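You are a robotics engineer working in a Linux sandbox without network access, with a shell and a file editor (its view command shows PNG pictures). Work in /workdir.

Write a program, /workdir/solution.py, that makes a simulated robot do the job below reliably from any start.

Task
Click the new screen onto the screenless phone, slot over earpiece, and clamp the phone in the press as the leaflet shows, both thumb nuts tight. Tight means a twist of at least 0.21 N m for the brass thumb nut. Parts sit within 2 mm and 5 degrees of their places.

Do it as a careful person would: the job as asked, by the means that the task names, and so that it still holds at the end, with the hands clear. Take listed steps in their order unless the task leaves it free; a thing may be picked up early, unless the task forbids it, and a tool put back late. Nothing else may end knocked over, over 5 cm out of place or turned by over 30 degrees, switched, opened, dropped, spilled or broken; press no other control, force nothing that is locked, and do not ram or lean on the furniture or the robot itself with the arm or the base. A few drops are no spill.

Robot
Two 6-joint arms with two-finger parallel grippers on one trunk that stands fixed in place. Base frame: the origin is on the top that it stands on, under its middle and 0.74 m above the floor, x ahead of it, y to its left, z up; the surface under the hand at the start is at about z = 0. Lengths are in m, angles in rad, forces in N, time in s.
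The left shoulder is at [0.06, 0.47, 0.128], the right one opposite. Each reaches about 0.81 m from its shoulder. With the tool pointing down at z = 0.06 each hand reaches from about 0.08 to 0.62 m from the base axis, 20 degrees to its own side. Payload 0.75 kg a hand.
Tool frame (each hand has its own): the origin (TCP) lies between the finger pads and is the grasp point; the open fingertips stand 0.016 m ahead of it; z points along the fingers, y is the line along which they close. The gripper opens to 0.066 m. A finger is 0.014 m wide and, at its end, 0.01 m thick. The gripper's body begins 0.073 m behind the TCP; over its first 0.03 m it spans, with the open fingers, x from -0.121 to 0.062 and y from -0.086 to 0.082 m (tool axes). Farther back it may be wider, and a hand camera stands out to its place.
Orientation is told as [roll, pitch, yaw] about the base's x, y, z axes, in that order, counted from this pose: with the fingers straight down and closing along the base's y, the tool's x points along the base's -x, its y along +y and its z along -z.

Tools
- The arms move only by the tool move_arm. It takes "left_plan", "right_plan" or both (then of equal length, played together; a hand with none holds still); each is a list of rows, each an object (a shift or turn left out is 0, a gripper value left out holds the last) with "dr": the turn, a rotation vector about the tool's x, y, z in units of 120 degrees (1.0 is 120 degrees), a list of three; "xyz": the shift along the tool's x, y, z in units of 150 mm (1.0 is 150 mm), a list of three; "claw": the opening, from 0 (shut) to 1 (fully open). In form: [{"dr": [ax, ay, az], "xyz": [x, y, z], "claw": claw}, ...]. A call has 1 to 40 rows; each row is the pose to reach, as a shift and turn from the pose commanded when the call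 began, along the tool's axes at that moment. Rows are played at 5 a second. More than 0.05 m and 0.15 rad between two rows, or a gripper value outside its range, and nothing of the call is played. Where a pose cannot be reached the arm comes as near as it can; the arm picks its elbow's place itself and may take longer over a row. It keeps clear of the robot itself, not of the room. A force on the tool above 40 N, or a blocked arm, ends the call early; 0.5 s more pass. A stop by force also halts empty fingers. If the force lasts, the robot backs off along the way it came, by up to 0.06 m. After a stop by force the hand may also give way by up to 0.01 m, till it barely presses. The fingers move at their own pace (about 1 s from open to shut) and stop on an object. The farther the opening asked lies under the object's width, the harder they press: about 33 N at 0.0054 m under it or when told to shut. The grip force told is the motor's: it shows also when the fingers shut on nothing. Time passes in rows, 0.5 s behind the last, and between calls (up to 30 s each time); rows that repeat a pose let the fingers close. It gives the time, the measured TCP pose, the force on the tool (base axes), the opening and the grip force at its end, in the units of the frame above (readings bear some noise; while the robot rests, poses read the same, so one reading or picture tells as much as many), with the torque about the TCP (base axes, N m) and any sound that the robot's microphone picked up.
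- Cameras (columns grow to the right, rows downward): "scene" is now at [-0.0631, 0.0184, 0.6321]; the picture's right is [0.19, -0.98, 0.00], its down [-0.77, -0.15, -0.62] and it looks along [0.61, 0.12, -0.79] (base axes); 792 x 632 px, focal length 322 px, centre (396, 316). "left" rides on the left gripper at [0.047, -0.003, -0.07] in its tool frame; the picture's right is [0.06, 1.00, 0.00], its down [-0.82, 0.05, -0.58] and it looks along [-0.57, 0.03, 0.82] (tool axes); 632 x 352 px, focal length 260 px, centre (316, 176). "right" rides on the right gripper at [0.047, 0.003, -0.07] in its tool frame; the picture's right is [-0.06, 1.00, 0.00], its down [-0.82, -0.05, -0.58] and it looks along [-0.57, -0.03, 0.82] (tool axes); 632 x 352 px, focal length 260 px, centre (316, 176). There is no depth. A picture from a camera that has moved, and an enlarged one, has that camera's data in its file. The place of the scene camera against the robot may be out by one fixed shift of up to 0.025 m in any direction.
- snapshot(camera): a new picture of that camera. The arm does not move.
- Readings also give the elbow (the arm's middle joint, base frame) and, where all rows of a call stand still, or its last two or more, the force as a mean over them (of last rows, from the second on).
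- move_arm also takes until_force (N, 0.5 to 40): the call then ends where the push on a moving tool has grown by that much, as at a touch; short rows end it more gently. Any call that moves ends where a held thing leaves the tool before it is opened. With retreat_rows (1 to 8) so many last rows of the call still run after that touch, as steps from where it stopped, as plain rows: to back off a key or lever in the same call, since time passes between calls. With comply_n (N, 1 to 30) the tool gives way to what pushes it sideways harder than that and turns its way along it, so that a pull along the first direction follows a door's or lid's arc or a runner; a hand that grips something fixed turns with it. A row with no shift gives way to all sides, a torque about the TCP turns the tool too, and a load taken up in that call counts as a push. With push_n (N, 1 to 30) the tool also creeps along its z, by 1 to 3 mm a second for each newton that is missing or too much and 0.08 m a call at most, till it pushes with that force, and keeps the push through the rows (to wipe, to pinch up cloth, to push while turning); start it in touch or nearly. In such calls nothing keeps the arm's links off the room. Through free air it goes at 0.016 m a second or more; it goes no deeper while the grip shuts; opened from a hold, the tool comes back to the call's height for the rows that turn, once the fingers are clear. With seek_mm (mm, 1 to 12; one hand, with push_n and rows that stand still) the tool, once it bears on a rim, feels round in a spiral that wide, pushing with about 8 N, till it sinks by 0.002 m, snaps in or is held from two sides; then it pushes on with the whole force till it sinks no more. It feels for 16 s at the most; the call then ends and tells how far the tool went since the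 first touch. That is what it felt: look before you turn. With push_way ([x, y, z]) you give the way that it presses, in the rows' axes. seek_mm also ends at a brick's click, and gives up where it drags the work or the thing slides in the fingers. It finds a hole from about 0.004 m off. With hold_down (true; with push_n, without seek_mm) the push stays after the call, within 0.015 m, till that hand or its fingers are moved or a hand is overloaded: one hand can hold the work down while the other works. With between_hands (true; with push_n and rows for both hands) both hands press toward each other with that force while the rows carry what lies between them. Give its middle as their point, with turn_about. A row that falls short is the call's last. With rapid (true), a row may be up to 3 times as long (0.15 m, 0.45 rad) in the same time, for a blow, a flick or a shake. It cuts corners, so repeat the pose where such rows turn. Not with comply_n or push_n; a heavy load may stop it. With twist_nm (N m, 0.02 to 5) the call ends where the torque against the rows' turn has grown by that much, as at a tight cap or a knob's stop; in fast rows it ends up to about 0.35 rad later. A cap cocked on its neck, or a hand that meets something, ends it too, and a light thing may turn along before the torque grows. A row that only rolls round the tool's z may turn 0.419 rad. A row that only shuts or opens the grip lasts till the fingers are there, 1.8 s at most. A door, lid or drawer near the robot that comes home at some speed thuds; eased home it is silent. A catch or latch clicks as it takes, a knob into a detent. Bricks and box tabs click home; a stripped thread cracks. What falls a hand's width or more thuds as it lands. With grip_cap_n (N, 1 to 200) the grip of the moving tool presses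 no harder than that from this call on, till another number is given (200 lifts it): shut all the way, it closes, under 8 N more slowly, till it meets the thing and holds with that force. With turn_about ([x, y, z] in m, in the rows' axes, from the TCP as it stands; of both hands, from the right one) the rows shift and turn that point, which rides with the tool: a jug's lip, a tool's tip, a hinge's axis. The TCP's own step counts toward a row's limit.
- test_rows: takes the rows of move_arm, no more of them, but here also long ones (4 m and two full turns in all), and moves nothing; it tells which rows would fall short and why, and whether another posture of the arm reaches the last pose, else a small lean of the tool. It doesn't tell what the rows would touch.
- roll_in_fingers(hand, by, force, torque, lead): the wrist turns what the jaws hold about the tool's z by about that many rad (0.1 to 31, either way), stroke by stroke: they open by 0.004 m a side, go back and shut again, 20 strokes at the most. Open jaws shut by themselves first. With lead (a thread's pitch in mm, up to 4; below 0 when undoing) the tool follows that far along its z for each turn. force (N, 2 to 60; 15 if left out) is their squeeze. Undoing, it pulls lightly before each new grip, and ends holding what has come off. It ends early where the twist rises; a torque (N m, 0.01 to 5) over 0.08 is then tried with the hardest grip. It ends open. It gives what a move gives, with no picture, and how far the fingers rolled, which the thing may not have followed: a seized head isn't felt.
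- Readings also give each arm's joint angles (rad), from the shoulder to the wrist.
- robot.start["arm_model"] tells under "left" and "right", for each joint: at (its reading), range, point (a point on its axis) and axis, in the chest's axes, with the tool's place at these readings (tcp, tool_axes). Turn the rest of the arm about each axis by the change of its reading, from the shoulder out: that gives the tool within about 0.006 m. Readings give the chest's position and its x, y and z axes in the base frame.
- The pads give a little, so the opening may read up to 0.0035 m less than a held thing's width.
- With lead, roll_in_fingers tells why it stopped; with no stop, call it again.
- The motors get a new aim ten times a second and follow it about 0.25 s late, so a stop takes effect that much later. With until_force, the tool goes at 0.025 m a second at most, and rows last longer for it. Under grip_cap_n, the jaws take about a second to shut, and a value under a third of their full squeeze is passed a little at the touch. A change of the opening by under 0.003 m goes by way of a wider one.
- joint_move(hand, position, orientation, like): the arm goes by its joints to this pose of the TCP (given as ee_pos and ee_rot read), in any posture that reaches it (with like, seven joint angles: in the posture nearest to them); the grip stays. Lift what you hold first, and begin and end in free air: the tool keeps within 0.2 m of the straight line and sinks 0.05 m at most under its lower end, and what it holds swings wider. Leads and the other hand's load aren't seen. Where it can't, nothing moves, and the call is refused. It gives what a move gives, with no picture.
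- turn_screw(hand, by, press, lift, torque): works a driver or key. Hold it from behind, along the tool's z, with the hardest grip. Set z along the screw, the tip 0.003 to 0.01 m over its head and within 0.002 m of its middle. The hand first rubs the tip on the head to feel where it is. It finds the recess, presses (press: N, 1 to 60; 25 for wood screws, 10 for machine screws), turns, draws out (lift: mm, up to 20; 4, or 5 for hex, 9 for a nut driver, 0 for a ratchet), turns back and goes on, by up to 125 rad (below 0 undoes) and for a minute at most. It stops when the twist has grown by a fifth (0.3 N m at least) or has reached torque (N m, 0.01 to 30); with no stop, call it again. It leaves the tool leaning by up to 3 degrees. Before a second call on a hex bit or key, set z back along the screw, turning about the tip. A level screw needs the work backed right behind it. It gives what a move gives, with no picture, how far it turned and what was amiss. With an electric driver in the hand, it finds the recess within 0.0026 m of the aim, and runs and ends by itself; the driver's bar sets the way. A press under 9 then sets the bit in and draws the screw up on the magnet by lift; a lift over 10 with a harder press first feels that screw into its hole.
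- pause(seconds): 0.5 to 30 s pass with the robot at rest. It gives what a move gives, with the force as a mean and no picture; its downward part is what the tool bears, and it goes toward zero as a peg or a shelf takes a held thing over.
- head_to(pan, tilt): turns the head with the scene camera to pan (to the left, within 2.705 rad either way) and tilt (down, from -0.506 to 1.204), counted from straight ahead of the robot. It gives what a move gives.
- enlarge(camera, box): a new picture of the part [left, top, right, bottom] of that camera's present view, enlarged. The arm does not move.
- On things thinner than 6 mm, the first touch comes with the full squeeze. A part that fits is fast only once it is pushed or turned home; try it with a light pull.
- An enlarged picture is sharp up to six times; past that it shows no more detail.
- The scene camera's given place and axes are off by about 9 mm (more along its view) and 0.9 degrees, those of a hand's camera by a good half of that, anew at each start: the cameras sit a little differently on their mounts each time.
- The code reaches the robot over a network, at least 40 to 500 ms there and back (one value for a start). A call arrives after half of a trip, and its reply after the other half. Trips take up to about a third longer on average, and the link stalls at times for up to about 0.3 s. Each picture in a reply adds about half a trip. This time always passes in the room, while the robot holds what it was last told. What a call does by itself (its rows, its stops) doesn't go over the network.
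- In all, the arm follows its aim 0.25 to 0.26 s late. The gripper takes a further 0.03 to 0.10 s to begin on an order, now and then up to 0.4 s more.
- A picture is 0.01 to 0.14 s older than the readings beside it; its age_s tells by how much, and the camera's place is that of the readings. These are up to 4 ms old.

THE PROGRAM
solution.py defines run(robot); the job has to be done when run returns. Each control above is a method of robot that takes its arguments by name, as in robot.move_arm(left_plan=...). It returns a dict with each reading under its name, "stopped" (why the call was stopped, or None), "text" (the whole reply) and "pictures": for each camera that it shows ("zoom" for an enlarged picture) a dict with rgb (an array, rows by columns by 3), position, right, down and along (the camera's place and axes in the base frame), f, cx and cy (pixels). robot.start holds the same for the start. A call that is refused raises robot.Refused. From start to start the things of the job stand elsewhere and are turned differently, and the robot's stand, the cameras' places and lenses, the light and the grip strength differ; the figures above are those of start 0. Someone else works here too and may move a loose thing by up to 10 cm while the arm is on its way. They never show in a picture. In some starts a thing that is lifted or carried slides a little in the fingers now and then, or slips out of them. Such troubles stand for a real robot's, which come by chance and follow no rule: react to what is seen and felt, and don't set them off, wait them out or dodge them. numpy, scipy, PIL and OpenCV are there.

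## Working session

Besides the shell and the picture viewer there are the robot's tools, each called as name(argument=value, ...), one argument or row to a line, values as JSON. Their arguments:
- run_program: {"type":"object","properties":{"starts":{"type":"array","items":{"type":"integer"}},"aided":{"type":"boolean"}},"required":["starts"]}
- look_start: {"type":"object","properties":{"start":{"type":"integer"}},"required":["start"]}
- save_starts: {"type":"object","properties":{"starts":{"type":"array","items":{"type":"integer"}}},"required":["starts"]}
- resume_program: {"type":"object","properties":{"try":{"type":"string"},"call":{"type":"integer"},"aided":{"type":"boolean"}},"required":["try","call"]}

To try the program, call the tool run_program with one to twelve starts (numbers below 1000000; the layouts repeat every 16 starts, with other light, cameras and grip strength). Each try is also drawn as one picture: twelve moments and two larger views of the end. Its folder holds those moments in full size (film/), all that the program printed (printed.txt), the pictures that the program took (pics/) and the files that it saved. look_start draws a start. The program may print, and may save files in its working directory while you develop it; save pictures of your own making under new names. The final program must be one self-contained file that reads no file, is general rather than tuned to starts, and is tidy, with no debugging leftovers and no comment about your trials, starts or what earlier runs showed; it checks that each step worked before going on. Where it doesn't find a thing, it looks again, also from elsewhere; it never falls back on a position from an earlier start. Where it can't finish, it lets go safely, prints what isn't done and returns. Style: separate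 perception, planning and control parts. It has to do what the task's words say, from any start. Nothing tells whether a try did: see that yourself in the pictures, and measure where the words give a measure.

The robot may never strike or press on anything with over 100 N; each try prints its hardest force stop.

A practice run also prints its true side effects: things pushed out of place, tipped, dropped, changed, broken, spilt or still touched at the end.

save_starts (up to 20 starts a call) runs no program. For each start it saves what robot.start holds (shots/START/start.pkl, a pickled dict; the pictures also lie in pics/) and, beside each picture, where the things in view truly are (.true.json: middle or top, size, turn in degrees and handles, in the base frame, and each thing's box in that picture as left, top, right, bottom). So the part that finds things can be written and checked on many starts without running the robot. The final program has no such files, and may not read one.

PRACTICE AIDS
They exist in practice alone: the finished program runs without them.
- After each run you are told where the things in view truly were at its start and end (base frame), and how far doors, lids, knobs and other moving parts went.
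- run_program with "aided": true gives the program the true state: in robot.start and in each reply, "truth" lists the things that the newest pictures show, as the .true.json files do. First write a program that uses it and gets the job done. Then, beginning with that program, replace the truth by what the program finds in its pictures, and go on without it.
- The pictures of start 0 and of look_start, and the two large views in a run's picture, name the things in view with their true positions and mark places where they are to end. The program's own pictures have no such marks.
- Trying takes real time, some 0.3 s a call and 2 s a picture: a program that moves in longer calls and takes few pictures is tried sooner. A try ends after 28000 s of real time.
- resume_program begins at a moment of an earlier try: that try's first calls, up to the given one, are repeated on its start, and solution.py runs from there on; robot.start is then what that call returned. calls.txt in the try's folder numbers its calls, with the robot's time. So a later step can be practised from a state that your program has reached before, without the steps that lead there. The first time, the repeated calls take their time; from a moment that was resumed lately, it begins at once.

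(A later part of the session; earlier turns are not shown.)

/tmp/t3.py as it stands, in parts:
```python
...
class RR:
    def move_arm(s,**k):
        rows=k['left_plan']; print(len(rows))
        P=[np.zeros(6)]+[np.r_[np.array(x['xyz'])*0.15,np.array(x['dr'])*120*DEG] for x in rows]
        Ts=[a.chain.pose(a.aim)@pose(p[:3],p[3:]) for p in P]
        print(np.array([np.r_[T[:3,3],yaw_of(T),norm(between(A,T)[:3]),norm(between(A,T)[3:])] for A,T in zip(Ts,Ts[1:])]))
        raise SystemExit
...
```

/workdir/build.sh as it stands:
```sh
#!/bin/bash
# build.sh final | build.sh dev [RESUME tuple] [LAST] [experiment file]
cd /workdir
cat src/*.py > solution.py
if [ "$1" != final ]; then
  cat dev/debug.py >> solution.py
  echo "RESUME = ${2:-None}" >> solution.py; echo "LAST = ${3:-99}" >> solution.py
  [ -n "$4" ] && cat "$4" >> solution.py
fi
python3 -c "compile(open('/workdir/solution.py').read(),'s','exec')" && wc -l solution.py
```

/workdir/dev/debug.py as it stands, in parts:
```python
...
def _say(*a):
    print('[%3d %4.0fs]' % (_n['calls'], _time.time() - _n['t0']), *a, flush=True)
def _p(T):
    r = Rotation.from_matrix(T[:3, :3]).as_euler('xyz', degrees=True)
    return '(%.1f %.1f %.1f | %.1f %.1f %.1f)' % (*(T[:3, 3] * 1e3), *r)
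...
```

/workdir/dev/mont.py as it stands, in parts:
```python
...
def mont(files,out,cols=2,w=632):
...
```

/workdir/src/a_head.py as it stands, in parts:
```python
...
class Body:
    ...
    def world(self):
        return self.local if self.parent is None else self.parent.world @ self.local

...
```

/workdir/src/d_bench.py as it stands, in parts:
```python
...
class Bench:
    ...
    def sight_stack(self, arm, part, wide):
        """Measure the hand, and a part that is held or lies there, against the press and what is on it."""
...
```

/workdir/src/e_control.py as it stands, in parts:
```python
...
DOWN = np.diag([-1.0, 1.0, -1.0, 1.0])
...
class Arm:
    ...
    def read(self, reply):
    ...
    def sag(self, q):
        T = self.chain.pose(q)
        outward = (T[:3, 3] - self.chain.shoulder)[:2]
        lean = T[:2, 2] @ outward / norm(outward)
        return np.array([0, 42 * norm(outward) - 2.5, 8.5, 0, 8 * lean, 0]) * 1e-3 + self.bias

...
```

resume_program(
  try="014_start0",
  call=187,
)

```text
start 0: the program ran to its end; ended at 413 s after 25 calls; force stops 0; side effects: none; picture: runs/015_start0/film.png
truly, at the start (base frame, m): green phone mould middle [0.169, 0.252, 0.014], turned -137.0 degrees; screenless pink phone middle [0.165, -0.232, 0.018], turned -93.0 degrees; black press pad middle [0.329, 0.379, 0.018], turned -95.0 degrees; red pressure plate middle [0.411, 0.371, 0.019], turned -95.0 degrees; new white screen middle [0.251, -0.236, 0.015], turned -93.0 degrees; brass thumb nut middle [0.141, 0.04, 0.008], turned 117.0 degrees; brass thumb nut middle [0.447, -0.216, 0.008], turned 65.0 degrees; grey press mat middle [0.327, 0.379, 0.007], turned -95.0 degrees; grey screen mat middle [0.242, -0.258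, 0.007], turned -93.0 degrees; screen press leaflet middle [0.639, 0.113, 0.133], turned -84.0 degrees
truly, at the end (base frame, m): green phone mould middle [0.32, 0.06, 0.02], turned -90.0 degrees; screenless pink phone middle [0.32, 0.059, 0.026], turned -90.0 degrees; black press pad middle [0.32, 0.06, 0.034], turned -90.0 degrees; red pressure plate middle [0.321, 0.06, 0.043], turned -90.0 degrees; new white screen middle [0.32, 0.059, 0.029], turned -90.0 degrees; brass thumb nut middle [0.32, 0.144, 0.06], turned -32.0 degrees; brass thumb nut middle [0.447, -0.216, 0.008], turned 65.0 degrees; grey press mat middle [0.327, 0.379, 0.007], turned -95.0 degrees; screen press leaflet middle [0.639, 0.113, 0.133], turned -84.0 degrees; grey screen mat middle [0.242, -0.258, 0.007], turned -93.0 degrees
_gap: 0.0656
right_gripper_force: 0.1
right_joint angles: [0.0, -0.391, 0.0, 2.002, 0.0, 1.541, 0.0]
right_elbow: [0.0014, -0.4704, 0.4278]
chest position: [0.0001, 0.0, 0.128]
chest axes: [[1.0, 0.0, 0.0], [0.0, 1.0, 0.0], [0.0, 0.0, 1.0]]
head pan, tilt: [0.187, 0.904]
fingers rolled: 3.002
strokes: 3
[207  174s] (318.2 139.9 81.2 | -0.9 -1.2 -141.1)
[209  178s] stack nut True {'wide': False} hand moved (-0.42 0.14 0.33 | -0.33 0.02 -0.21) err (-0.02 0.51 -0.54 | 1.03 0.21 -1.92)
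[209  178s]        c.press:0.82/56 c.mould:0.87/21 c.pad:0.79/11 c.plate:0.93/50 c.nut:0.86/78 f.press:0.96/138 f.mould:0.96/61 f.phone:0.12/17 f.screen:0.94/16 f.pad:1.00/47 f.plate:0.95/86 f.nut:0.75/24
[209  178s]        part moved (-1.39 0.33 -3.07 | 0.13 0.60 0.00) in press (83.5 0.0 55.3 | 0.5 -1.3 128.9) in hand (-1.3 0.4 -25.2 | 1.0 -0.1 -0.2)
[209  179s]        scene-only shift (base) [-0.49  0.37 -0.25] rot [-1.33 -0.38 -0.  ]
[210  231s]     roll_in_fingers stopped: None ['fingers rolled: 12.008', 'strokes: 5']
clock: 412.6
left_ee_pos: [0.3193, 0.1421, 0.0749]
left_ee_rot: [-0.005, -0.019, -1.899]
left_force: [-0.1, 1.3, -0.9]
left_mean force: [-0.44, 0.74, -0.53]
left_torque: [-0.08, -0.08, 0.04]
left_finger_gap: 0.0445
left_gripper_force: 0.0
left_joint angles: [0.894, 0.293, 0.0, 1.703, 0.019, 1.141, -1.014]
left_elbow: [0.1498, 0.3584, 0.3999]
right_ee_pos: [0.2987, -0.4701, 0.2163]
right_ee_rot: [0.0, 0.01, -0.002]
right_force: [0.0, 0.1, 0.4]
right_mean force: [0.17, 0.04, 0.03]
right_torque: [0.01, 0.01, 0.03]
right_finger_gap: 0.0656
right_gripper_force: 0.1
right_joint angles: [0.0, -0.391, 0.0, 2.002, 0.0, 1.541, 0.0]
right_elbow: [0.0014, -0.4704, 0.4278]
chest position: [0.0001, 0.0, 0.128]
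chest axes: [[1.0, 0.0, 0.0], [0.0, 1.0, 0.0], [0.0, 0.0, 1.0]]
head pan, tilt: [0.187, 0.904]
fingers rolled: 12.008
strokes: 5
[210  231s] (320.0 141.7 76.2 | -1.3 0.1 -107.1)
[212  236s] stack nut True {'wide': False} hand moved (-0.33 -0.11 0.59 | -0.08 0.11 0.09) err (-0.50 0.73 -0.74 | 0.92 1.24 -1.61)
[212  236s]        c.press:0.90/92 c.mould:0.94/24 c.plate:0.92/92 c.nut:0.87/78 f.press:0.95/120 f.mould:0.98/64 f.phone:0.05/21 f.screen:0.90/20 f.pad:0.98/56 f.plate:0.99/97 f.nut:0.79/37
[212  236s]        part moved (-0.13 0.34 0.00 | 0.04 0.89 -0.00) in press (83.3 -0.3 52.9 | 0.5 -0.4 128.9) in hand (1.9 0.2 -22.4 | 1.6 0.1 -33.9)
[212  236s]        scene-only shift (base) [ 3.04  1.38 -4.88] rot [-0.47  0.46  0.  ]
[212  236s] === saved state 8 at call 212
```

```bash
cd /workdir && head -75 runs/015_start0/printed.txt | cut -c1-230; ls runs/015_start0; cat dev/mont.py; tail -26 runs/015_start0/calls.txt
```

```text
[187  103s] plan nut (np.float64(0.22), 'left', 'grasp', '(0.0 0.0 21.8 | 0.0 0.0 0.0)', 'goal', '(318.7 140.5 61.0 | 0.0 0.0 -90.0)')
[188  107s]     l travel 15 rows; at (139.1 35.9 90.8 | -1.2 0.1 -75.1) lag [ -1.8 -10.9  -0.7   4.5   0.7  -5.6] F [0.5, -1.1, 0.6] gap 43.6
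[189  109s] part nut True {'wide': True} hand moved (-1.43 -0.99 -3.46 | 0.07 0.72 -0.01) err (-1.56 1.53 -3.47 | -0.12 1.95 -1.67)
[189  109s]        c.nut:0.86/78
[189  109s]        tip in part [-2.91 -2.26 74.42]
[190  111s]     l go 6 rows; at (140.7 34.5 47.2 | -0.9 0.0 -75.1) lag [-1.  -7.5 -4.4 -2.6  0.5 -1.2] F [0.6, -1.4, -0.4] gap 43.6
[191  112s] part nut True {'wide': False} hand moved (0.81 -0.06 -0.36 | 0.22 -0.20 -0.00) err (-0.59 1.52 -3.41 | 0.10 1.68 -1.67)
[191  112s]        c.nut:0.85/79
[191  112s]        tip in part [-2.57  0.6  27.73]
[192  114s]     l nudge 3 rows; at (139.0 35.5 44.9 | -1.6 0.2 -75.1) lag [-0.7 -5.4 -0.8  5.6  0.8 -5.4] F [-0.6, 1.3, -1.6] gap 43.6
[193  115s]     l go 6 rows; at (140.8 34.5 28.9 | -1.0 0.2 -75.0) lag [-3.4 -3.4 -5.9  0.9  1.  -3.1] F [-0.1, -1.2, -1.9] gap 43.6
[194  117s]     l nudge 3 rows; at (139.3 34.8 27.4 | -1.4 0.2 -75.0) lag [ 0.1  0.5 -6.9  1.5  2.8 -1.2] F [-0.9, -2.1, -1.1] gap 43.6
[195  118s]     l nudge 3 rows; at (139.2 35.2 27.2 | -1.4 0.2 -75.0) lag [ 0.1 -0.9 -3.3  0.  -1.4  0. ] F [-0.4, -1.9, 0.0] gap 43.6
[196  119s]     l nudge 3 rows; at (139.1 36.4 26.3 | -1.4 0.4 -75.0) lag [ 0.1 -0.  -0.7 -1.  -0.8  0.6] F [-0.1, 1.1, -0.8] gap 43.6
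[197  120s]     l grip/pick 1 rows; at (139.1 36.4 26.5 | -1.4 0.4 -75.0) lag [ 0.1 -0.4 -0.7 -1.  -0.3  0.6] F [-0.1, 1.7, 0.0] gap 28.3
[197  120s] True 0.0283
[198  127s]     l travel 19 rows; at (364.6 139.9 100.3 | -0.3 -0.6 -90.2) lag [-1.2 -2.1 -3.5  1.3  0.5 -5.3] F [0.2, -1.1, -1.1] gap 28.3
[200  134s] stack nut True {'wide': True} hand moved (-0.26 1.14 -2.00 | 0.12 0.76 -0.02) err (-0.28 1.40 -2.39 | 0.96 1.70 -1.62)
[200  134s]        c.press:0.91/109 c.mould:0.67/32 c.phone:0.00/14 c.pad:0.86/45 c.plate:0.84/91 c.nut:0.86/62 f.press:0.89/161 f.mould:0.98/64 f.phone:0.18/22 f.screen:0.70/20 f.pad:0.62/56 f.plate:0.96/133 f.nut:1.00/8
[200  134s]        part moved (0.49 0.18 0.01 | 0.94 -0.71 0.01) in press (83.0 -47.2 79.5 | 1.0 -0.3 179.8) in hand (0.3 0.4 -22.4 | 1.4 -0.4 -0.0)
[200  135s]        scene-only shift (base) [-1.1  -0.37  1.63] rot [-0.33 -0.73  0.  ]
[201  142s]     l go 7 rows; at (319.1 140.3 86.0 | -1.3 0.4 -89.9) lag [ 0.4  2.8  0.8 -0.6 -3.7  1.7] F [1.0, -1.7, -1.3] gap 28.3
[203  146s] stack nut True {'wide': False} hand moved (-0.11 -0.23 0.40 | 0.00 0.08 0.04) err (-0.30 0.97 -1.80 | 0.81 1.69 -1.57)
[203  146s]        c.press:0.65/88 c.mould:0.61/27 c.plate:0.92/90 c.nut:0.90/62 f.press:0.89/133 f.mould:0.97/64 f.phone:0.10/21 f.screen:0.85/20 f.pad:0.98/56 f.plate:0.99/110
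[203  146s]        part moved (0.06 -0.03 0.03 | -0.04 -0.24 -0.00) in press (83.6 0.1 62.8 | 0.0 -0.2 180.0) in hand (0.4 0.3 -22.4 | 1.3 -0.7 -0.0)
[203  146s]        scene-only shift (base) [0.34 0.63 0.34] rot [-0.   -0.01 -0.  ]
[203  146s] True
[204  150s]     l sink 5 rows; at (319.0 140.4 82.6 | -1.5 0.7 -89.8) lag [-0.7 -6.4  1.7  0.4 -3.6  1.1] F [0.0, 0.8, -1.2] gap 28.3
[206  154s] stack nut True {'wide': False} hand moved (-0.42 -0.03 0.52 | -0.08 -0.05 -0.00) err (-0.71 0.94 -1.29 | 0.73 1.64 -1.58)
[206  154s]        c.press:0.67/90 c.mould:0.77/27 c.plate:0.94/87 c.nut:0.89/62 f.press:0.94/129 f.mould:0.98/64 f.phone:0.10/21 f.screen:0.85/20 f.pad:1.00/56 f.plate:0.98/108
[206  154s]        part moved (0.03 -0.02 -0.03 | -0.14 -0.01 -0.00) in press (83.4 0.1 59.3 | -0.2 -0.1 -179.9) in hand (0.4 0.3 -22.4 | 1.2 -0.7 -0.0)
[206  154s]        scene-only shift (base) [0. 0. 0.] rot [-0.  0.  0.]
[206  154s] === saved state 7 at call 206
[207  174s]     roll_in_fingers stopped: None ['fingers rolled: 3.002', 'strokes: 3']
clock: 360.0
left_ee_pos: [0.3177, 0.1399, 0.0803]
left_ee_rot: [0.009, -0.025, -2.492]
left_force: [0.0, -1.6, -0.2]
left_mean force: [0.82, -1.44, 0.52]
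left_torque: [0.02, 0.01, -0.01]
left_finger_gap: 0.0445
left_gripper_force: 0.1
left_joint angles: [0.897, 0.286, 0.0, 1.693, 0.024, 1.154, -1.606]
left_elbow: [0.1488, 0.3596, 0.3992]
right_ee_pos: [0.2987, -0.4701, 0.2163]
right_ee_rot: [0.0, 0.009, -0.002]
right_force: [-0.2, 1.0, 1.2]
right_mean force: [-0.08, -0.26, 0.11]
right_torque: [0.0, 0.01, 0.02]
right_finger_gap: 0.0656
right_gripper_force: 0.1
right_joint angles: [0.0, -0.391, 0.0, 2.002, 0.0, 1.541, 0.0]
right_elbow: [0.0014, -0.4704, 0.4278]
chest position: [0.0001, 0.0, 0.128]
chest axes: [[1.0, 0.0, 0.0], [0.0, 1.0, 0.0], [0.0, 0.0, 1.0]]
head pan, tilt: [0.187, 0.904]
fingers rolled: 3.002
strokes: 3
[207  174s] (318.2 139.9 81.2 | -0.9 -1.2 -141.1)
[209  178s] stack nut True {'wide': False} hand moved (-0.42 0.14 0.33 | -0.33 0.02 -0.21) err (-0.02 0.51 -0.54 | 1.03 0.21 -1.92)
[209  178s]        c.press:0.82/56 c.mould:0.87/21 c.pad:0.79/11 c.plate:0.93/50 c.nut:0.86/78 f.press:0.96/138 f.mould:0.96/61 f.phone:0.12/17 f.screen:0.94/16 f.pad:1.00/47 f.plate:0.95/86 f.nut:0.75/24
[209  178s]        part moved (-1.39 0.33 -3.07 | 0.13 0.60 0.00) in press (83.5 0.0 55.3 | 0.5 -1.3 128.9) in hand (-1.3 0.4 -25.2 | 1.0 -0.1 -0.2)
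[209  179s]        scene-only shift (base) [-0.49  0.37 -0.25] rot [-1.33 -0.38 -0.  ]
[210  231s]     roll_in_fingers stopped: None ['fingers rolled: 12.008', 'strokes: 5']
clock: 412.6
left_ee_pos: [0.3193, 0.1421, 0.0749]
left_ee_rot: [-0.005, -0.019, -1.899]
left_force: [-0.1, 1.3, -0.9]
left_mean force: [-0.44, 0.74, -0.53]
left_torque: [-0.08, -0.08, 0.04]
left_finger_gap: 0.0445
left_gripper_force: 0.0
left_joint angles: [0.894, 0.293, 0.0, 1.703, 0.019, 1.141, -1.014]
left_elbow: [0.1498, 0.3584, 0.3999]
right_ee_pos: [0.2987, -0.4701, 0.2163]
calls.txt
film
film.png
fit_189_part.jpg
fit_191_part.jpg
fit_200_stack.jpg
fit_203_stack.jpg
fit_206_stack.jpg
fit_209_stack.jpg
fit_212_stack.jpg
log.pkl
pics
printed.txt
solution.py
state_7.pkl
state_8.pkl
import sys,cv2,numpy as np,glob,os
def mont(files,out,cols=2,w=632):
    ims=[]
    for f in files:
        im=cv2.imread(f) if isinstance(f,str) else f
        s=w/im.shape[1]; im=cv2.resize(im,None,fx=s,fy=s,interpolation=cv2.INTER_AREA)[:,:w]
        if isinstance(f,str): cv2.putText(im,os.path.basename(f)[:-4],(5,18),0,0.55,(0,255,255),2)
        ims.append(im)
    rows=[]
    for i in range(0,len(ims),cols):
        r=ims[i:i+cols]; h=max(x.shape[0] for x in r)
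        o=np.zeros((h,w*cols,3),np.uint8)
        for j,x in enumerate(r): o[:x.shape[0],j*w:j*w+x.shape[1]]=x
        rows.append(o)
    cv2.imwrite(out,np.vstack(rows))
if __name__=='__main__':
    d,a,b=sys.argv[1],int(sys.argv[2]),int(sys.argv[3])
    fs=sorted(glob.glob(d+'/pics/*.png'))[a:b]
    mont(fs,sys.argv[4] if len(sys.argv)>4 else '/tmp/a.png',int(sys.argv[5]) if len(sys.argv)>5 else 2,int(sys.argv[6]) if len(sys.argv)>6 else 632)
187 314.7 s enlarge
188 318.6 s move_arm
189 318.7 s snapshot
190 321.3 s move_arm
191 321.3 s snapshot
192 322.7 s move_arm
193 324.5 s move_arm
194 325.7 s move_arm
195 326.9 s move_arm
196 328.1 s move_arm
197 329.1 s move_arm
198 333.8 s move_arm
199 333.8 s snapshot
200 333.9 s enlarge
201 339.8 s move_arm
202 339.8 s snapshot
203 339.9 s enlarge
204 342.4 s move_arm
205 342.4 s snapshot
206 342.5 s enlarge
207 360.0 s roll_in_fingers
208 360.1 s snapshot
209 360.1 s enlarge
210 412.6 s roll_in_fingers
211 412.6 s snapshot
212 412.7 s enlarge
```

```bash
cd /workdir && python3 -c "
import sys; sys.path.insert(0,'dev')
from mont import mont
mont(['runs/015_start0/fit_%s.jpg'%s for s in ('200_stack','206_stack','209_stack','212_stack')],'/tmp/a.png',2,900)"
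```

```text
(no output)
```

View /tmp/a.png

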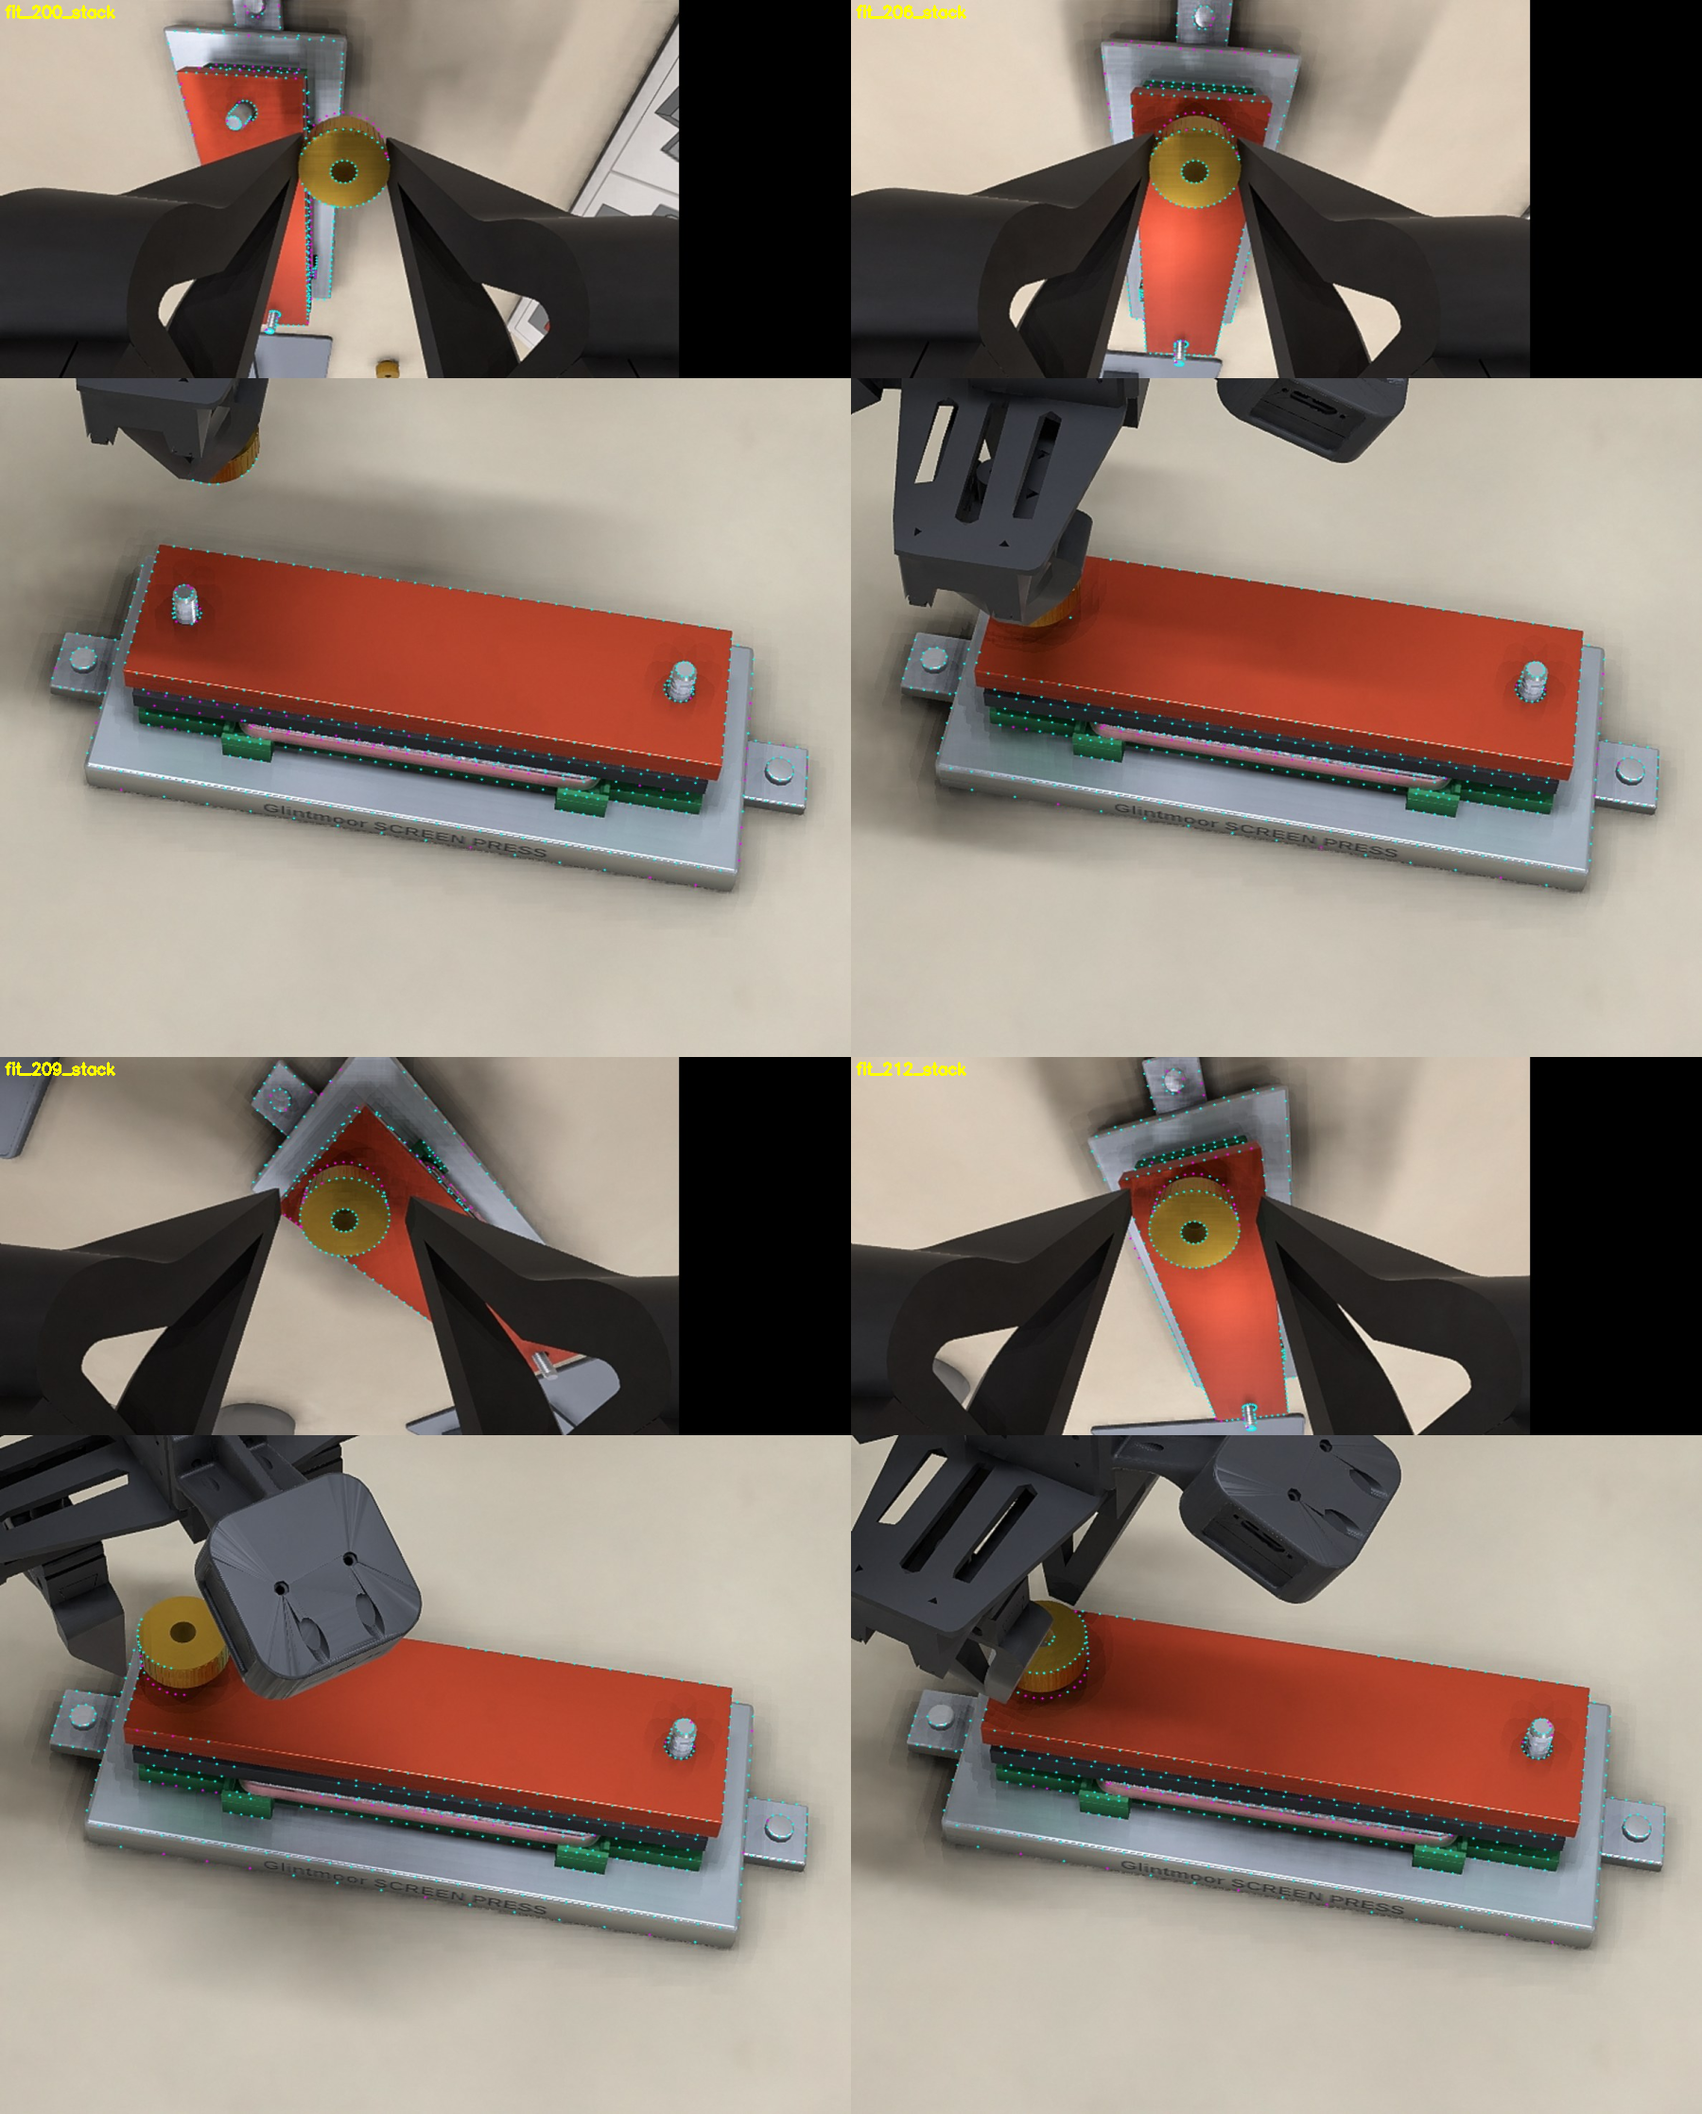

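```bash
cd /workdir && cat > dev/exp6.py <<'E'
def experiment(job):
    b=job.bench; robot=job.robot
    nut=max(b.nuts,key=lambda n:n.world[2,3]); arm=job.arms[0]
    def tr():
        r=robot.snapshot(camera='left')
        for t in r.get('truth',[]):
            if 'nut' in str(t) or 'plate' in str(t): print('      ',t)
    def roll(**k):
        r=robot.roll_in_fingers(hand=arm.side,**k); arm.read(r)
        _say(k,'clock',r['clock'],_p(arm.hand.world@DOWN),'torque',r['left_torque'],'F',r['left_force'],'gap',arm.gap, [x for x in r if not x.startswith(('left','right'))]); tr()
    tr()
    roll(by=31,lead=1.25,force=15,torque=0.3)
    b.sight_stack(arm,nut,wide=False)
    roll(by=6,lead=1.25,force=15,torque=0.3)
    roll(by=6,lead=1.25,force=15,torque=0.4)
    roll(by=6,lead=1.25,force=15,torque=0.55)
    roll(by=6,lead=1.25,force=15,torque=0.8)
    roll(by=6,lead=1.25,force=15,torque=1.3)
    b.sight_stack(arm,nut,wide=False)
E
./build.sh dev "('015_start0',8,212)" 99 dev/exp6.py
python3 - <<'E'
import cv2,numpy as np
a=cv2.imread('/workdir/runs/015_start0/fit_209_stack.jpg'); b=cv2.imread('/workdir/runs/015_start0/fit_212_stack.jpg'); c=cv2.imread('/workdir/runs/015_start0/fit_191_part.jpg')
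print(a.shape)
o=np.hstack([cv2.resize(x,None,fx=3,fy=3,interpolation=cv2.INTER_CUBIC) for x in (a[700:900,160:360],b[120:320,370:570],c[60:260,370:570])])
cv2.imwrite('/tmp/a.png',o)
E
```

```text
1597 solution.py
(1476, 1188, 3)
```

View /tmp/a.png

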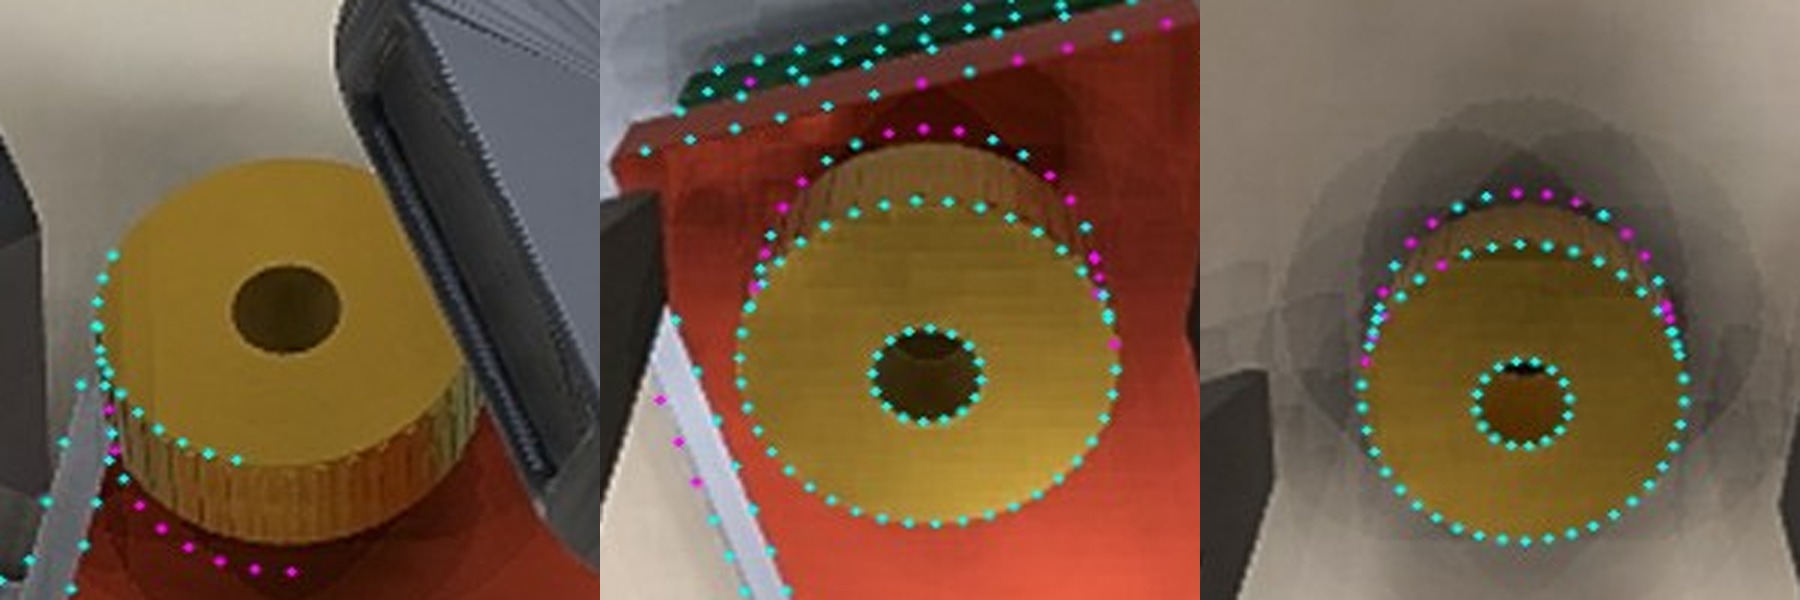

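resume_program(
  try="015_start0",
  call=212,
  aided=true,
)

```text
start 0: the program ran to its end; ended at 530 s after 17 calls; force stops 0; side effects: pr nut0 is still touched; picture: runs/016_start0/film.png
truly, at the start (base frame, m): green phone mould middle [0.169, 0.252, 0.014], turned -137.0 degrees; screenless pink phone middle [0.165, -0.232, 0.018], turned -93.0 degrees; black press pad middle [0.329, 0.379, 0.018], turned -95.0 degrees; red pressure plate middle [0.411, 0.371, 0.019], turned -95.0 degrees; new white screen middle [0.251, -0.236, 0.015], turned -93.0 degrees; brass thumb nut middle [0.141, 0.04, 0.008], turned 117.0 degrees; brass thumb nut middle [0.447, -0.216, 0.008], turned 65.0 degrees; grey press mat middle [0.327, 0.379, 0.007], turned -95.0 degrees; grey screen mat middle [0.242, -0.258, 0.007], turned -93.0 degrees; screen press leaflet middle [0.639, 0.113, 0.133], turned -84.0 degrees
truly, at the end (base frame, m): green phone mould middle [0.32, 0.06, 0.02], turned -90.0 degrees; screenless pink phone middle [0.32, 0.059, 0.026], turned -90.0 degrees; black press pad middle [0.32, 0.06, 0.034], turned -90.0 degrees; red pressure plate middle [0.321, 0.06, 0.043], turned -90.0 degrees; new white screen middle [0.32, 0.059, 0.029], turned -90.0 degrees; brass thumb nut middle [0.32, 0.144, 0.055], turned 16.0 degrees; brass thumb nut middle [0.447, -0.216, 0.008], turned 65.0 degrees; grey press mat middle [0.327, 0.379, 0.007], turned -95.0 degrees; screen press leaflet middle [0.639, 0.113, 0.133], turned -84.0 degrees; grey screen mat middle [0.242, -0.258, 0.007], turned -93.0 degrees
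.447, -0.216, 0.008], 'size': [0.03, 0.03, 0.016], 'yaw': 65.0, 'tilt': 0, 'foot_top_z': [0.0, 0.016]}
[224  266s]     roll_in_fingers stopped: it has come off its thread and is still held ['fingers rolled: 0.0', 'strokes: 1', 'stopped: it has come off its thread and is still held']
[224  266s] {'by': 6, 'lead': 1.25, 'force': 15, 'torque': 0.8} clock 527.0 (318.9 140.7 78.6 | -1.2 1.5 -59.1) torque [0.01, 0.04, -0.04] F [1.0, 0.7, 0.6] gap 0.0288 ['stopped', 'text', 'clock', 'chest position', 'chest axes', 'head pan, tilt', 'fingers rolled', 'strokes', 'truth', 'pictures']
       {'name': 'red pressure plate', 'centre': [0.321, 0.06, 0.043], 'size': [0.2, 0.054, 0.01], 'yaw': -90.0, 'tilt': 0, 'foot_top_z': [0.037, 0.048]}
       {'name': 'brass thumb nut', 'centre': [0.32, 0.144, 0.055], 'size': [0.03, 0.03, 0.016], 'yaw': 16.0, 'tilt': 0, 'foot_top_z': [0.047, 0.063]}
       {'name': 'brass thumb nut', 'centre': [0.447, -0.216, 0.008], 'size': [0.03, 0.03, 0.016], 'yaw': 65.0, 'tilt': 0, 'foot_top_z': [0.0, 0.016]}
[226  273s]     roll_in_fingers stopped: it has come off its thread and is still held ['fingers rolled: 0.0', 'strokes: 1', 'stopped: it has come off its thread and is still held']
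[226  273s] {'by': 6, 'lead': 1.25, 'force': 15, 'torque': 1.3} clock 530.1 (318.9 140.7 78.6 | -1.2 1.5 -59.3) torque [-0.05, 0.06, -0.07] F [0.0, -0.3, -0.3] gap 0.0288 ['stopped', 'text', 'clock', 'chest position', 'chest axes', 'head pan, tilt', 'fingers rolled', 'strokes', 'truth', 'pictures']
       {'name': 'red pressure plate', 'centre': [0.321, 0.06, 0.043], 'size': [0.2, 0.054, 0.01], 'yaw': -90.0, 'tilt': 0, 'foot_top_z': [0.037, 0.048]}
       {'name': 'brass thumb nut', 'centre': [0.32, 0.144, 0.055], 'size': [0.03, 0.03, 0.016], 'yaw': 16.0, 'tilt': 0, 'foot_top_z': [0.047, 0.063]}
       {'name': 'brass thumb nut', 'centre': [0.447, -0.216, 0.008], 'size': [0.03, 0.03, 0.016], 'yaw': 65.0, 'tilt': 0, 'foot_top_z': [0.0, 0.016]}
[229  277s] stack nut True {'wide': False} hand moved (-0.63 0.04 0.65 | -0.13 -0.28 0.26) err (-1.13 0.28 -0.78 | -0.02 1.17 -1.41)
[229  277s]        c.press:0.72/74 c.mould:1.00/26 c.plate:0.98/49 c.nut:0.90/68 f.press:0.97/135 f.mould:0.95/64 f.phone:0.10/21 f.screen:1.00/20 f.pad:0.98/56 f.plate:0.99/103
[229  277s]        part moved (-0.32 -0.15 -0.66 | -0.22 0.48 0.00) in press (83.9 -0.1 48.7 | -0.2 -0.3 128.9) in hand (0.3 0.3 -28.9 | 1.0 0.6 -81.5)
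[229  278s]        scene-only shift (base) [0. 0. 0.] rot [0. 0. 0.]
```

```bash
cd /workdir; grep -v "plate', 'centre\|0.447, -0.216" runs/016_start0/printed.txt | cut -c1-260; tail -18 runs/016_start0/calls.txt
```

```text
       {'name': 'brass thumb nut', 'centre': [0.32, 0.144, 0.06], 'size': [0.03, 0.03, 0.016], 'yaw': -32.0, 'tilt': 0, 'foot_top_z': [0.052, 0.068]}
[214  193s]     roll_in_fingers stopped: None ['fingers rolled: 17.279', 'strokes: 7']
[214  193s] {'by': 31, 'lead': 1.25, 'force': 15, 'torque': 0.3} clock 477.3 (320.6 140.3 76.6 | 0.5 -1.2 165.3) torque [0.04, 0.02, 0.01] F [-0.4, 0.4, -1.1] gap 0.0446 ['stopped', 'text', 'clock', 'chest position', 'chest axes', 'head pan, tilt', 'fingers ro
       {'name': 'brass thumb nut', 'centre': [0.32, 0.144, 0.057], 'size': [0.03, 0.03, 0.016], 'yaw': 61.0, 'tilt': 0, 'foot_top_z': [0.049, 0.065]}
[217  198s] stack nut True {'wide': False} hand moved (0.19 0.38 0.17 | -0.09 0.03 -0.17) err (0.55 0.31 -0.58 | 0.75 -0.94 -1.88)
[217  198s]        c.press:0.84/33 c.mould:0.93/23 c.phone:0.00/11 c.pad:0.85/24 c.plate:0.68/49 c.nut:0.86/79 f.press:0.94/107 f.mould:0.96/66 f.phone:0.18/11 f.screen:0.75/20 f.pad:1.00/56 f.plate:0.99/101 f.nut:0.85/53
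[217  198s]        part moved (0.04 -0.47 -3.49 | -0.54 -0.29 0.00) in press (83.6 0.1 49.4 | -0.0 -0.7 128.9) in hand (1.4 0.1 -26.8 | 0.5 0.5 53.5)
[217  198s]        scene-only shift (base) [-0.8  -0.04  0.97] rot [-0.13 -0.12 -0.  ]
[218  237s]     roll_in_fingers stopped: None ['fingers rolled: 6.004', 'strokes: 3']
[218  237s] {'by': 6, 'lead': 1.25, 'force': 15, 'torque': 0.3} clock 507.3 (317.2 140.1 77.4 | 0.0 -1.6 -178.1) torque [0.07, 0.05, 0.04] F [1.2, -1.1, 0.7] gap 0.0447 ['stopped', 'text', 'clock', 'chest position', 'chest axes', 'head pan, tilt', 'fingers rol
       {'name': 'brass thumb nut', 'centre': [0.32, 0.144, 0.056], 'size': [0.03, 0.03, 0.016], 'yaw': 78.0, 'tilt': 0, 'foot_top_z': [0.048, 0.064]}
[220  250s]     roll_in_fingers stopped: it has come off its thread and is still held ['heard: pop', 'fingers rolled: 1.047', 'strokes: 1', 'stopped: it has come off its thread and is still held']
[220  250s] {'by': 6, 'lead': 1.25, 'force': 15, 'torque': 0.4} clock 521.1 (318.9 140.7 78.7 | -1.1 1.5 -57.7) torque [0.24, 0.0, 0.03] F [-1.6, 2.9, 2.6] gap 0.0288 ['stopped', 'text', 'clock', 'chest position', 'chest axes', 'head pan, tilt', 'heard', 'fing
       {'name': 'brass thumb nut', 'centre': [0.32, 0.144, 0.056], 'size': [0.03, 0.03, 0.016], 'yaw': 18.0, 'tilt': 0, 'foot_top_z': [0.047, 0.064]}
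[222  258s]     roll_in_fingers stopped: it has come off its thread and is still held ['fingers rolled: 0.0', 'strokes: 1', 'stopped: it has come off its thread and is still held']
[222  258s] {'by': 6, 'lead': 1.25, 'force': 15, 'torque': 0.55} clock 524.1 (318.9 140.7 78.7 | -1.2 1.5 -58.9) torque [0.0, -0.07, -0.05] F [0.3, 0.0, 0.7] gap 0.0288 ['stopped', 'text', 'clock', 'chest position', 'chest axes', 'head pan, tilt', 'fingers rol
       {'name': 'brass thumb nut', 'centre': [0.32, 0.144, 0.055], 'size': [0.03, 0.03, 0.016], 'yaw': 17.0, 'tilt': 0, 'foot_top_z': [0.047, 0.063]}
[224  266s]     roll_in_fingers stopped: it has come off its thread and is still held ['fingers rolled: 0.0', 'strokes: 1', 'stopped: it has come off its thread and is still held']
[224  266s] {'by': 6, 'lead': 1.25, 'force': 15, 'torque': 0.8} clock 527.0 (318.9 140.7 78.6 | -1.2 1.5 -59.1) torque [0.01, 0.04, -0.04] F [1.0, 0.7, 0.6] gap 0.0288 ['stopped', 'text', 'clock', 'chest position', 'chest axes', 'head pan, tilt', 'fingers roll
       {'name': 'brass thumb nut', 'centre': [0.32, 0.144, 0.055], 'size': [0.03, 0.03, 0.016], 'yaw': 16.0, 'tilt': 0, 'foot_top_z': [0.047, 0.063]}
[226  273s]     roll_in_fingers stopped: it has come off its thread and is still held ['fingers rolled: 0.0', 'strokes: 1', 'stopped: it has come off its thread and is still held']
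[226  273s] {'by': 6, 'lead': 1.25, 'force': 15, 'torque': 1.3} clock 530.1 (318.9 140.7 78.6 | -1.2 1.5 -59.3) torque [-0.05, 0.06, -0.07] F [0.0, -0.3, -0.3] gap 0.0288 ['stopped', 'text', 'clock', 'chest position', 'chest axes', 'head pan, tilt', 'fingers r
       {'name': 'brass thumb nut', 'centre': [0.32, 0.144, 0.055], 'size': [0.03, 0.03, 0.016], 'yaw': 16.0, 'tilt': 0, 'foot_top_z': [0.047, 0.063]}
[229  277s] stack nut True {'wide': False} hand moved (-0.63 0.04 0.65 | -0.13 -0.28 0.26) err (-1.13 0.28 -0.78 | -0.02 1.17 -1.41)
[229  277s]        c.press:0.72/74 c.mould:1.00/26 c.plate:0.98/49 c.nut:0.90/68 f.press:0.97/135 f.mould:0.95/64 f.phone:0.10/21 f.screen:1.00/20 f.pad:0.98/56 f.plate:0.99/103
[229  277s]        part moved (-0.32 -0.15 -0.66 | -0.22 0.48 0.00) in press (83.9 -0.1 48.7 | -0.2 -0.3 128.9) in hand (0.3 0.3 -28.9 | 1.0 0.6 -81.5)
[229  278s]        scene-only shift (base) [0. 0. 0.] rot [0. 0. 0.]
212 412.2 s enlarge
213 412.5 s snapshot
214 477.3 s roll_in_fingers
215 477.4 s snapshot
216 477.5 s snapshot
217 477.6 s enlarge
218 507.3 s roll_in_fingers
219 507.4 s snapshot
220 521.1 s roll_in_fingers
221 521.2 s snapshot
222 524.1 s roll_in_fingers
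223 524.1 s snapshot
224 527.0 s roll_in_fingers
225 527.1 s snapshot
226 530.1 s roll_in_fingers
227 530.2 s snapshot
228 530.2 s snapshot
229 530.3 s enlarge
```

```bash
cd /workdir && cat > dev/exp7.py <<'E'
def experiment(job):
    b=job.bench; robot=job.robot
    nut=max(b.nuts,key=lambda n:n.world[2,3]); arm=job.arms[0]
    def tr():
        r=robot.snapshot(camera='left')
        for t in r.get('truth',[]):
            if t['centre'][1]>-0.1 and t['centre'][1]<0.2 and t['centre'][0]<0.5: print('      ',t)
    print(robot.start['text'])
    arm.read(robot.pause(seconds=0.5)); arm.aim=arm.q-arm.sag(arm.q)
    tr()
    for k in range(3):
        arm.read(robot.move_arm(left_plan=[{'xyz':[0,0,-0.02]},{'xyz':[0,0,-0.04]},{'xyz':[0,0,-0.04]}]))
        _say(_p(arm.hand.world@DOWN),arm.reply['left_force'],arm.gap); tr()
    robot.enlarge(camera='scene',box=[340,300,500,428])
E
./build.sh dev "('015_start0',8,229)" 99 dev/exp7.py
```

```text
1592 solution.py
```

resume_program(
  try="016_start0",
  call=229,
  aided=true,
)

```text
start 0: the program ran to its end; ended at 536 s after 9 calls; force stops 0; side effects: none; picture: runs/017_start0/film.png
truly, at the start (base frame, m): green phone mould middle [0.169, 0.252, 0.014], turned -137.0 degrees; screenless pink phone middle [0.165, -0.232, 0.018], turned -93.0 degrees; black press pad middle [0.329, 0.379, 0.018], turned -95.0 degrees; red pressure plate middle [0.411, 0.371, 0.019], turned -95.0 degrees; new white screen middle [0.251, -0.236, 0.015], turned -93.0 degrees; brass thumb nut middle [0.141, 0.04, 0.008], turned 117.0 degrees; brass thumb nut middle [0.447, -0.216, 0.008], turned 65.0 degrees; grey press mat middle [0.327, 0.379, 0.007], turned -95.0 degrees; grey screen mat middle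 [0.242, -0.258, 0.007], turned -93.0 degrees; screen press leaflet middle [0.639, 0.113, 0.133], turned -84.0 degrees
truly, at the end (base frame, m): green phone mould middle [0.32, 0.06, 0.02], turned -90.0 degrees; screenless pink phone middle [0.32, 0.059, 0.026], turned -90.0 degrees; black press pad middle [0.32, 0.06, 0.033], turned -90.0 degrees; red pressure plate middle [0.321, 0.06, 0.042], turned -90.0 degrees; new white screen middle [0.32, 0.059, 0.029], turned -90.0 degrees; brass thumb nut middle [0.32, 0.144, 0.055], turned -2.0 degrees; brass thumb nut middle [0.447, -0.216, 0.008], turned 65.0 degrees; grey press mat middle [0.327, 0.379, 0.007], turned -95.0 degrees; grey screen mat middle [0.242, -0.258, 0.007], turned -93.0 degrees; screen press leaflet middle [0.639, 0.113, 0.133], turned -84.0 degrees
', 'centre': [0.32, 0.059, 0.029], 'size': [0.122, 0.056, 0.002], 'yaw': -90.0, 'tilt': 0, 'foot_top_z': [0.028, 0.03]}
       {'name': 'brass thumb nut', 'centre': [0.32, 0.144, 0.055], 'size': [0.03, 0.03, 0.016], 'yaw': -3.0, 'tilt': 0, 'foot_top_z': [0.047, 0.063]}
[234  157s] (319.0 143.1 77.3 | -2.0 1.0 -77.7) [4.0, -4.9, -17.8] 0.0284
       {'name': 'green phone mould', 'centre': [0.32, 0.06, 0.02], 'size': [0.194, 0.066, 0.012], 'yaw': -90.0, 'tilt': 0, 'foot_top_z': [0.014, 0.026]}
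       {'name': 'screenless pink phone', 'centre': [0.32, 0.059, 0.026], 'size': [0.125, 0.059, 0.007], 'yaw': -90.0, 'tilt': 0, 'foot_top_z': [0.022, 0.029]}
       {'name': 'black press pad', 'centre': [0.32, 0.06, 0.033], 'size': [0.194, 0.056, 0.008], 'yaw': -90.0, 'tilt': 0, 'foot_top_z': [0.029, 0.038]}
       {'name': 'red pressure plate', 'centre': [0.321, 0.06, 0.042], 'size': [0.2, 0.054, 0.01], 'yaw': -90.0, 'tilt': 0, 'foot_top_z': [0.037, 0.048]}
       {'name': 'new white screen', 'centre': [0.32, 0.059, 0.029], 'size': [0.122, 0.056, 0.002], 'yaw': -90.0, 'tilt': 0, 'foot_top_z': [0.028, 0.03]}
       {'name': 'brass thumb nut', 'centre': [0.32, 0.144, 0.055], 'size': [0.03, 0.03, 0.016], 'yaw': -3.0, 'tilt': 0, 'foot_top_z': [0.047, 0.063]}
[236  162s]     move_arm stopped: stopped in row 3 (left hand): the held thing left the tool; the commanded pose is now the measured one ['stopped in row 3 (left hand): the held thing left the tool; the commanded pose is now the measured one']
[236  162s] (318.2 144.2 84.8 | -2.5 1.7 -77.8) [-0.1, 1.0, 0.8] 0.0002
       {'name': 'green phone mould', 'centre': [0.32, 0.06, 0.02], 'size': [0.194, 0.066, 0.012], 'yaw': -90.0, 'tilt': 0, 'foot_top_z': [0.014, 0.026]}
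       {'name': 'screenless pink phone', 'centre': [0.32, 0.059, 0.026], 'size': [0.125, 0.059, 0.007], 'yaw': -90.0, 'tilt': 0, 'foot_top_z': [0.022, 0.029]}
       {'name': 'black press pad', 'centre': [0.32, 0.06, 0.033], 'size': [0.194, 0.056, 0.008], 'yaw': -90.0, 'tilt': 0, 'foot_top_z': [0.029, 0.038]}
       {'name': 'red pressure plate', 'centre': [0.321, 0.06, 0.042], 'size': [0.2, 0.054, 0.01], 'yaw': -90.0, 'tilt': 0, 'foot_top_z': [0.037, 0.048]}
       {'name': 'new white screen', 'centre': [0.32, 0.059, 0.029], 'size': [0.122, 0.056, 0.002], 'yaw': -90.0, 'tilt': 0, 'foot_top_z': [0.028, 0.03]}
       {'name': 'brass thumb nut', 'centre': [0.32, 0.144, 0.055], 'size': [0.03, 0.03, 0.016], 'yaw': -2.0, 'tilt': 0, 'foot_top_z': [0.047, 0.063]}
```

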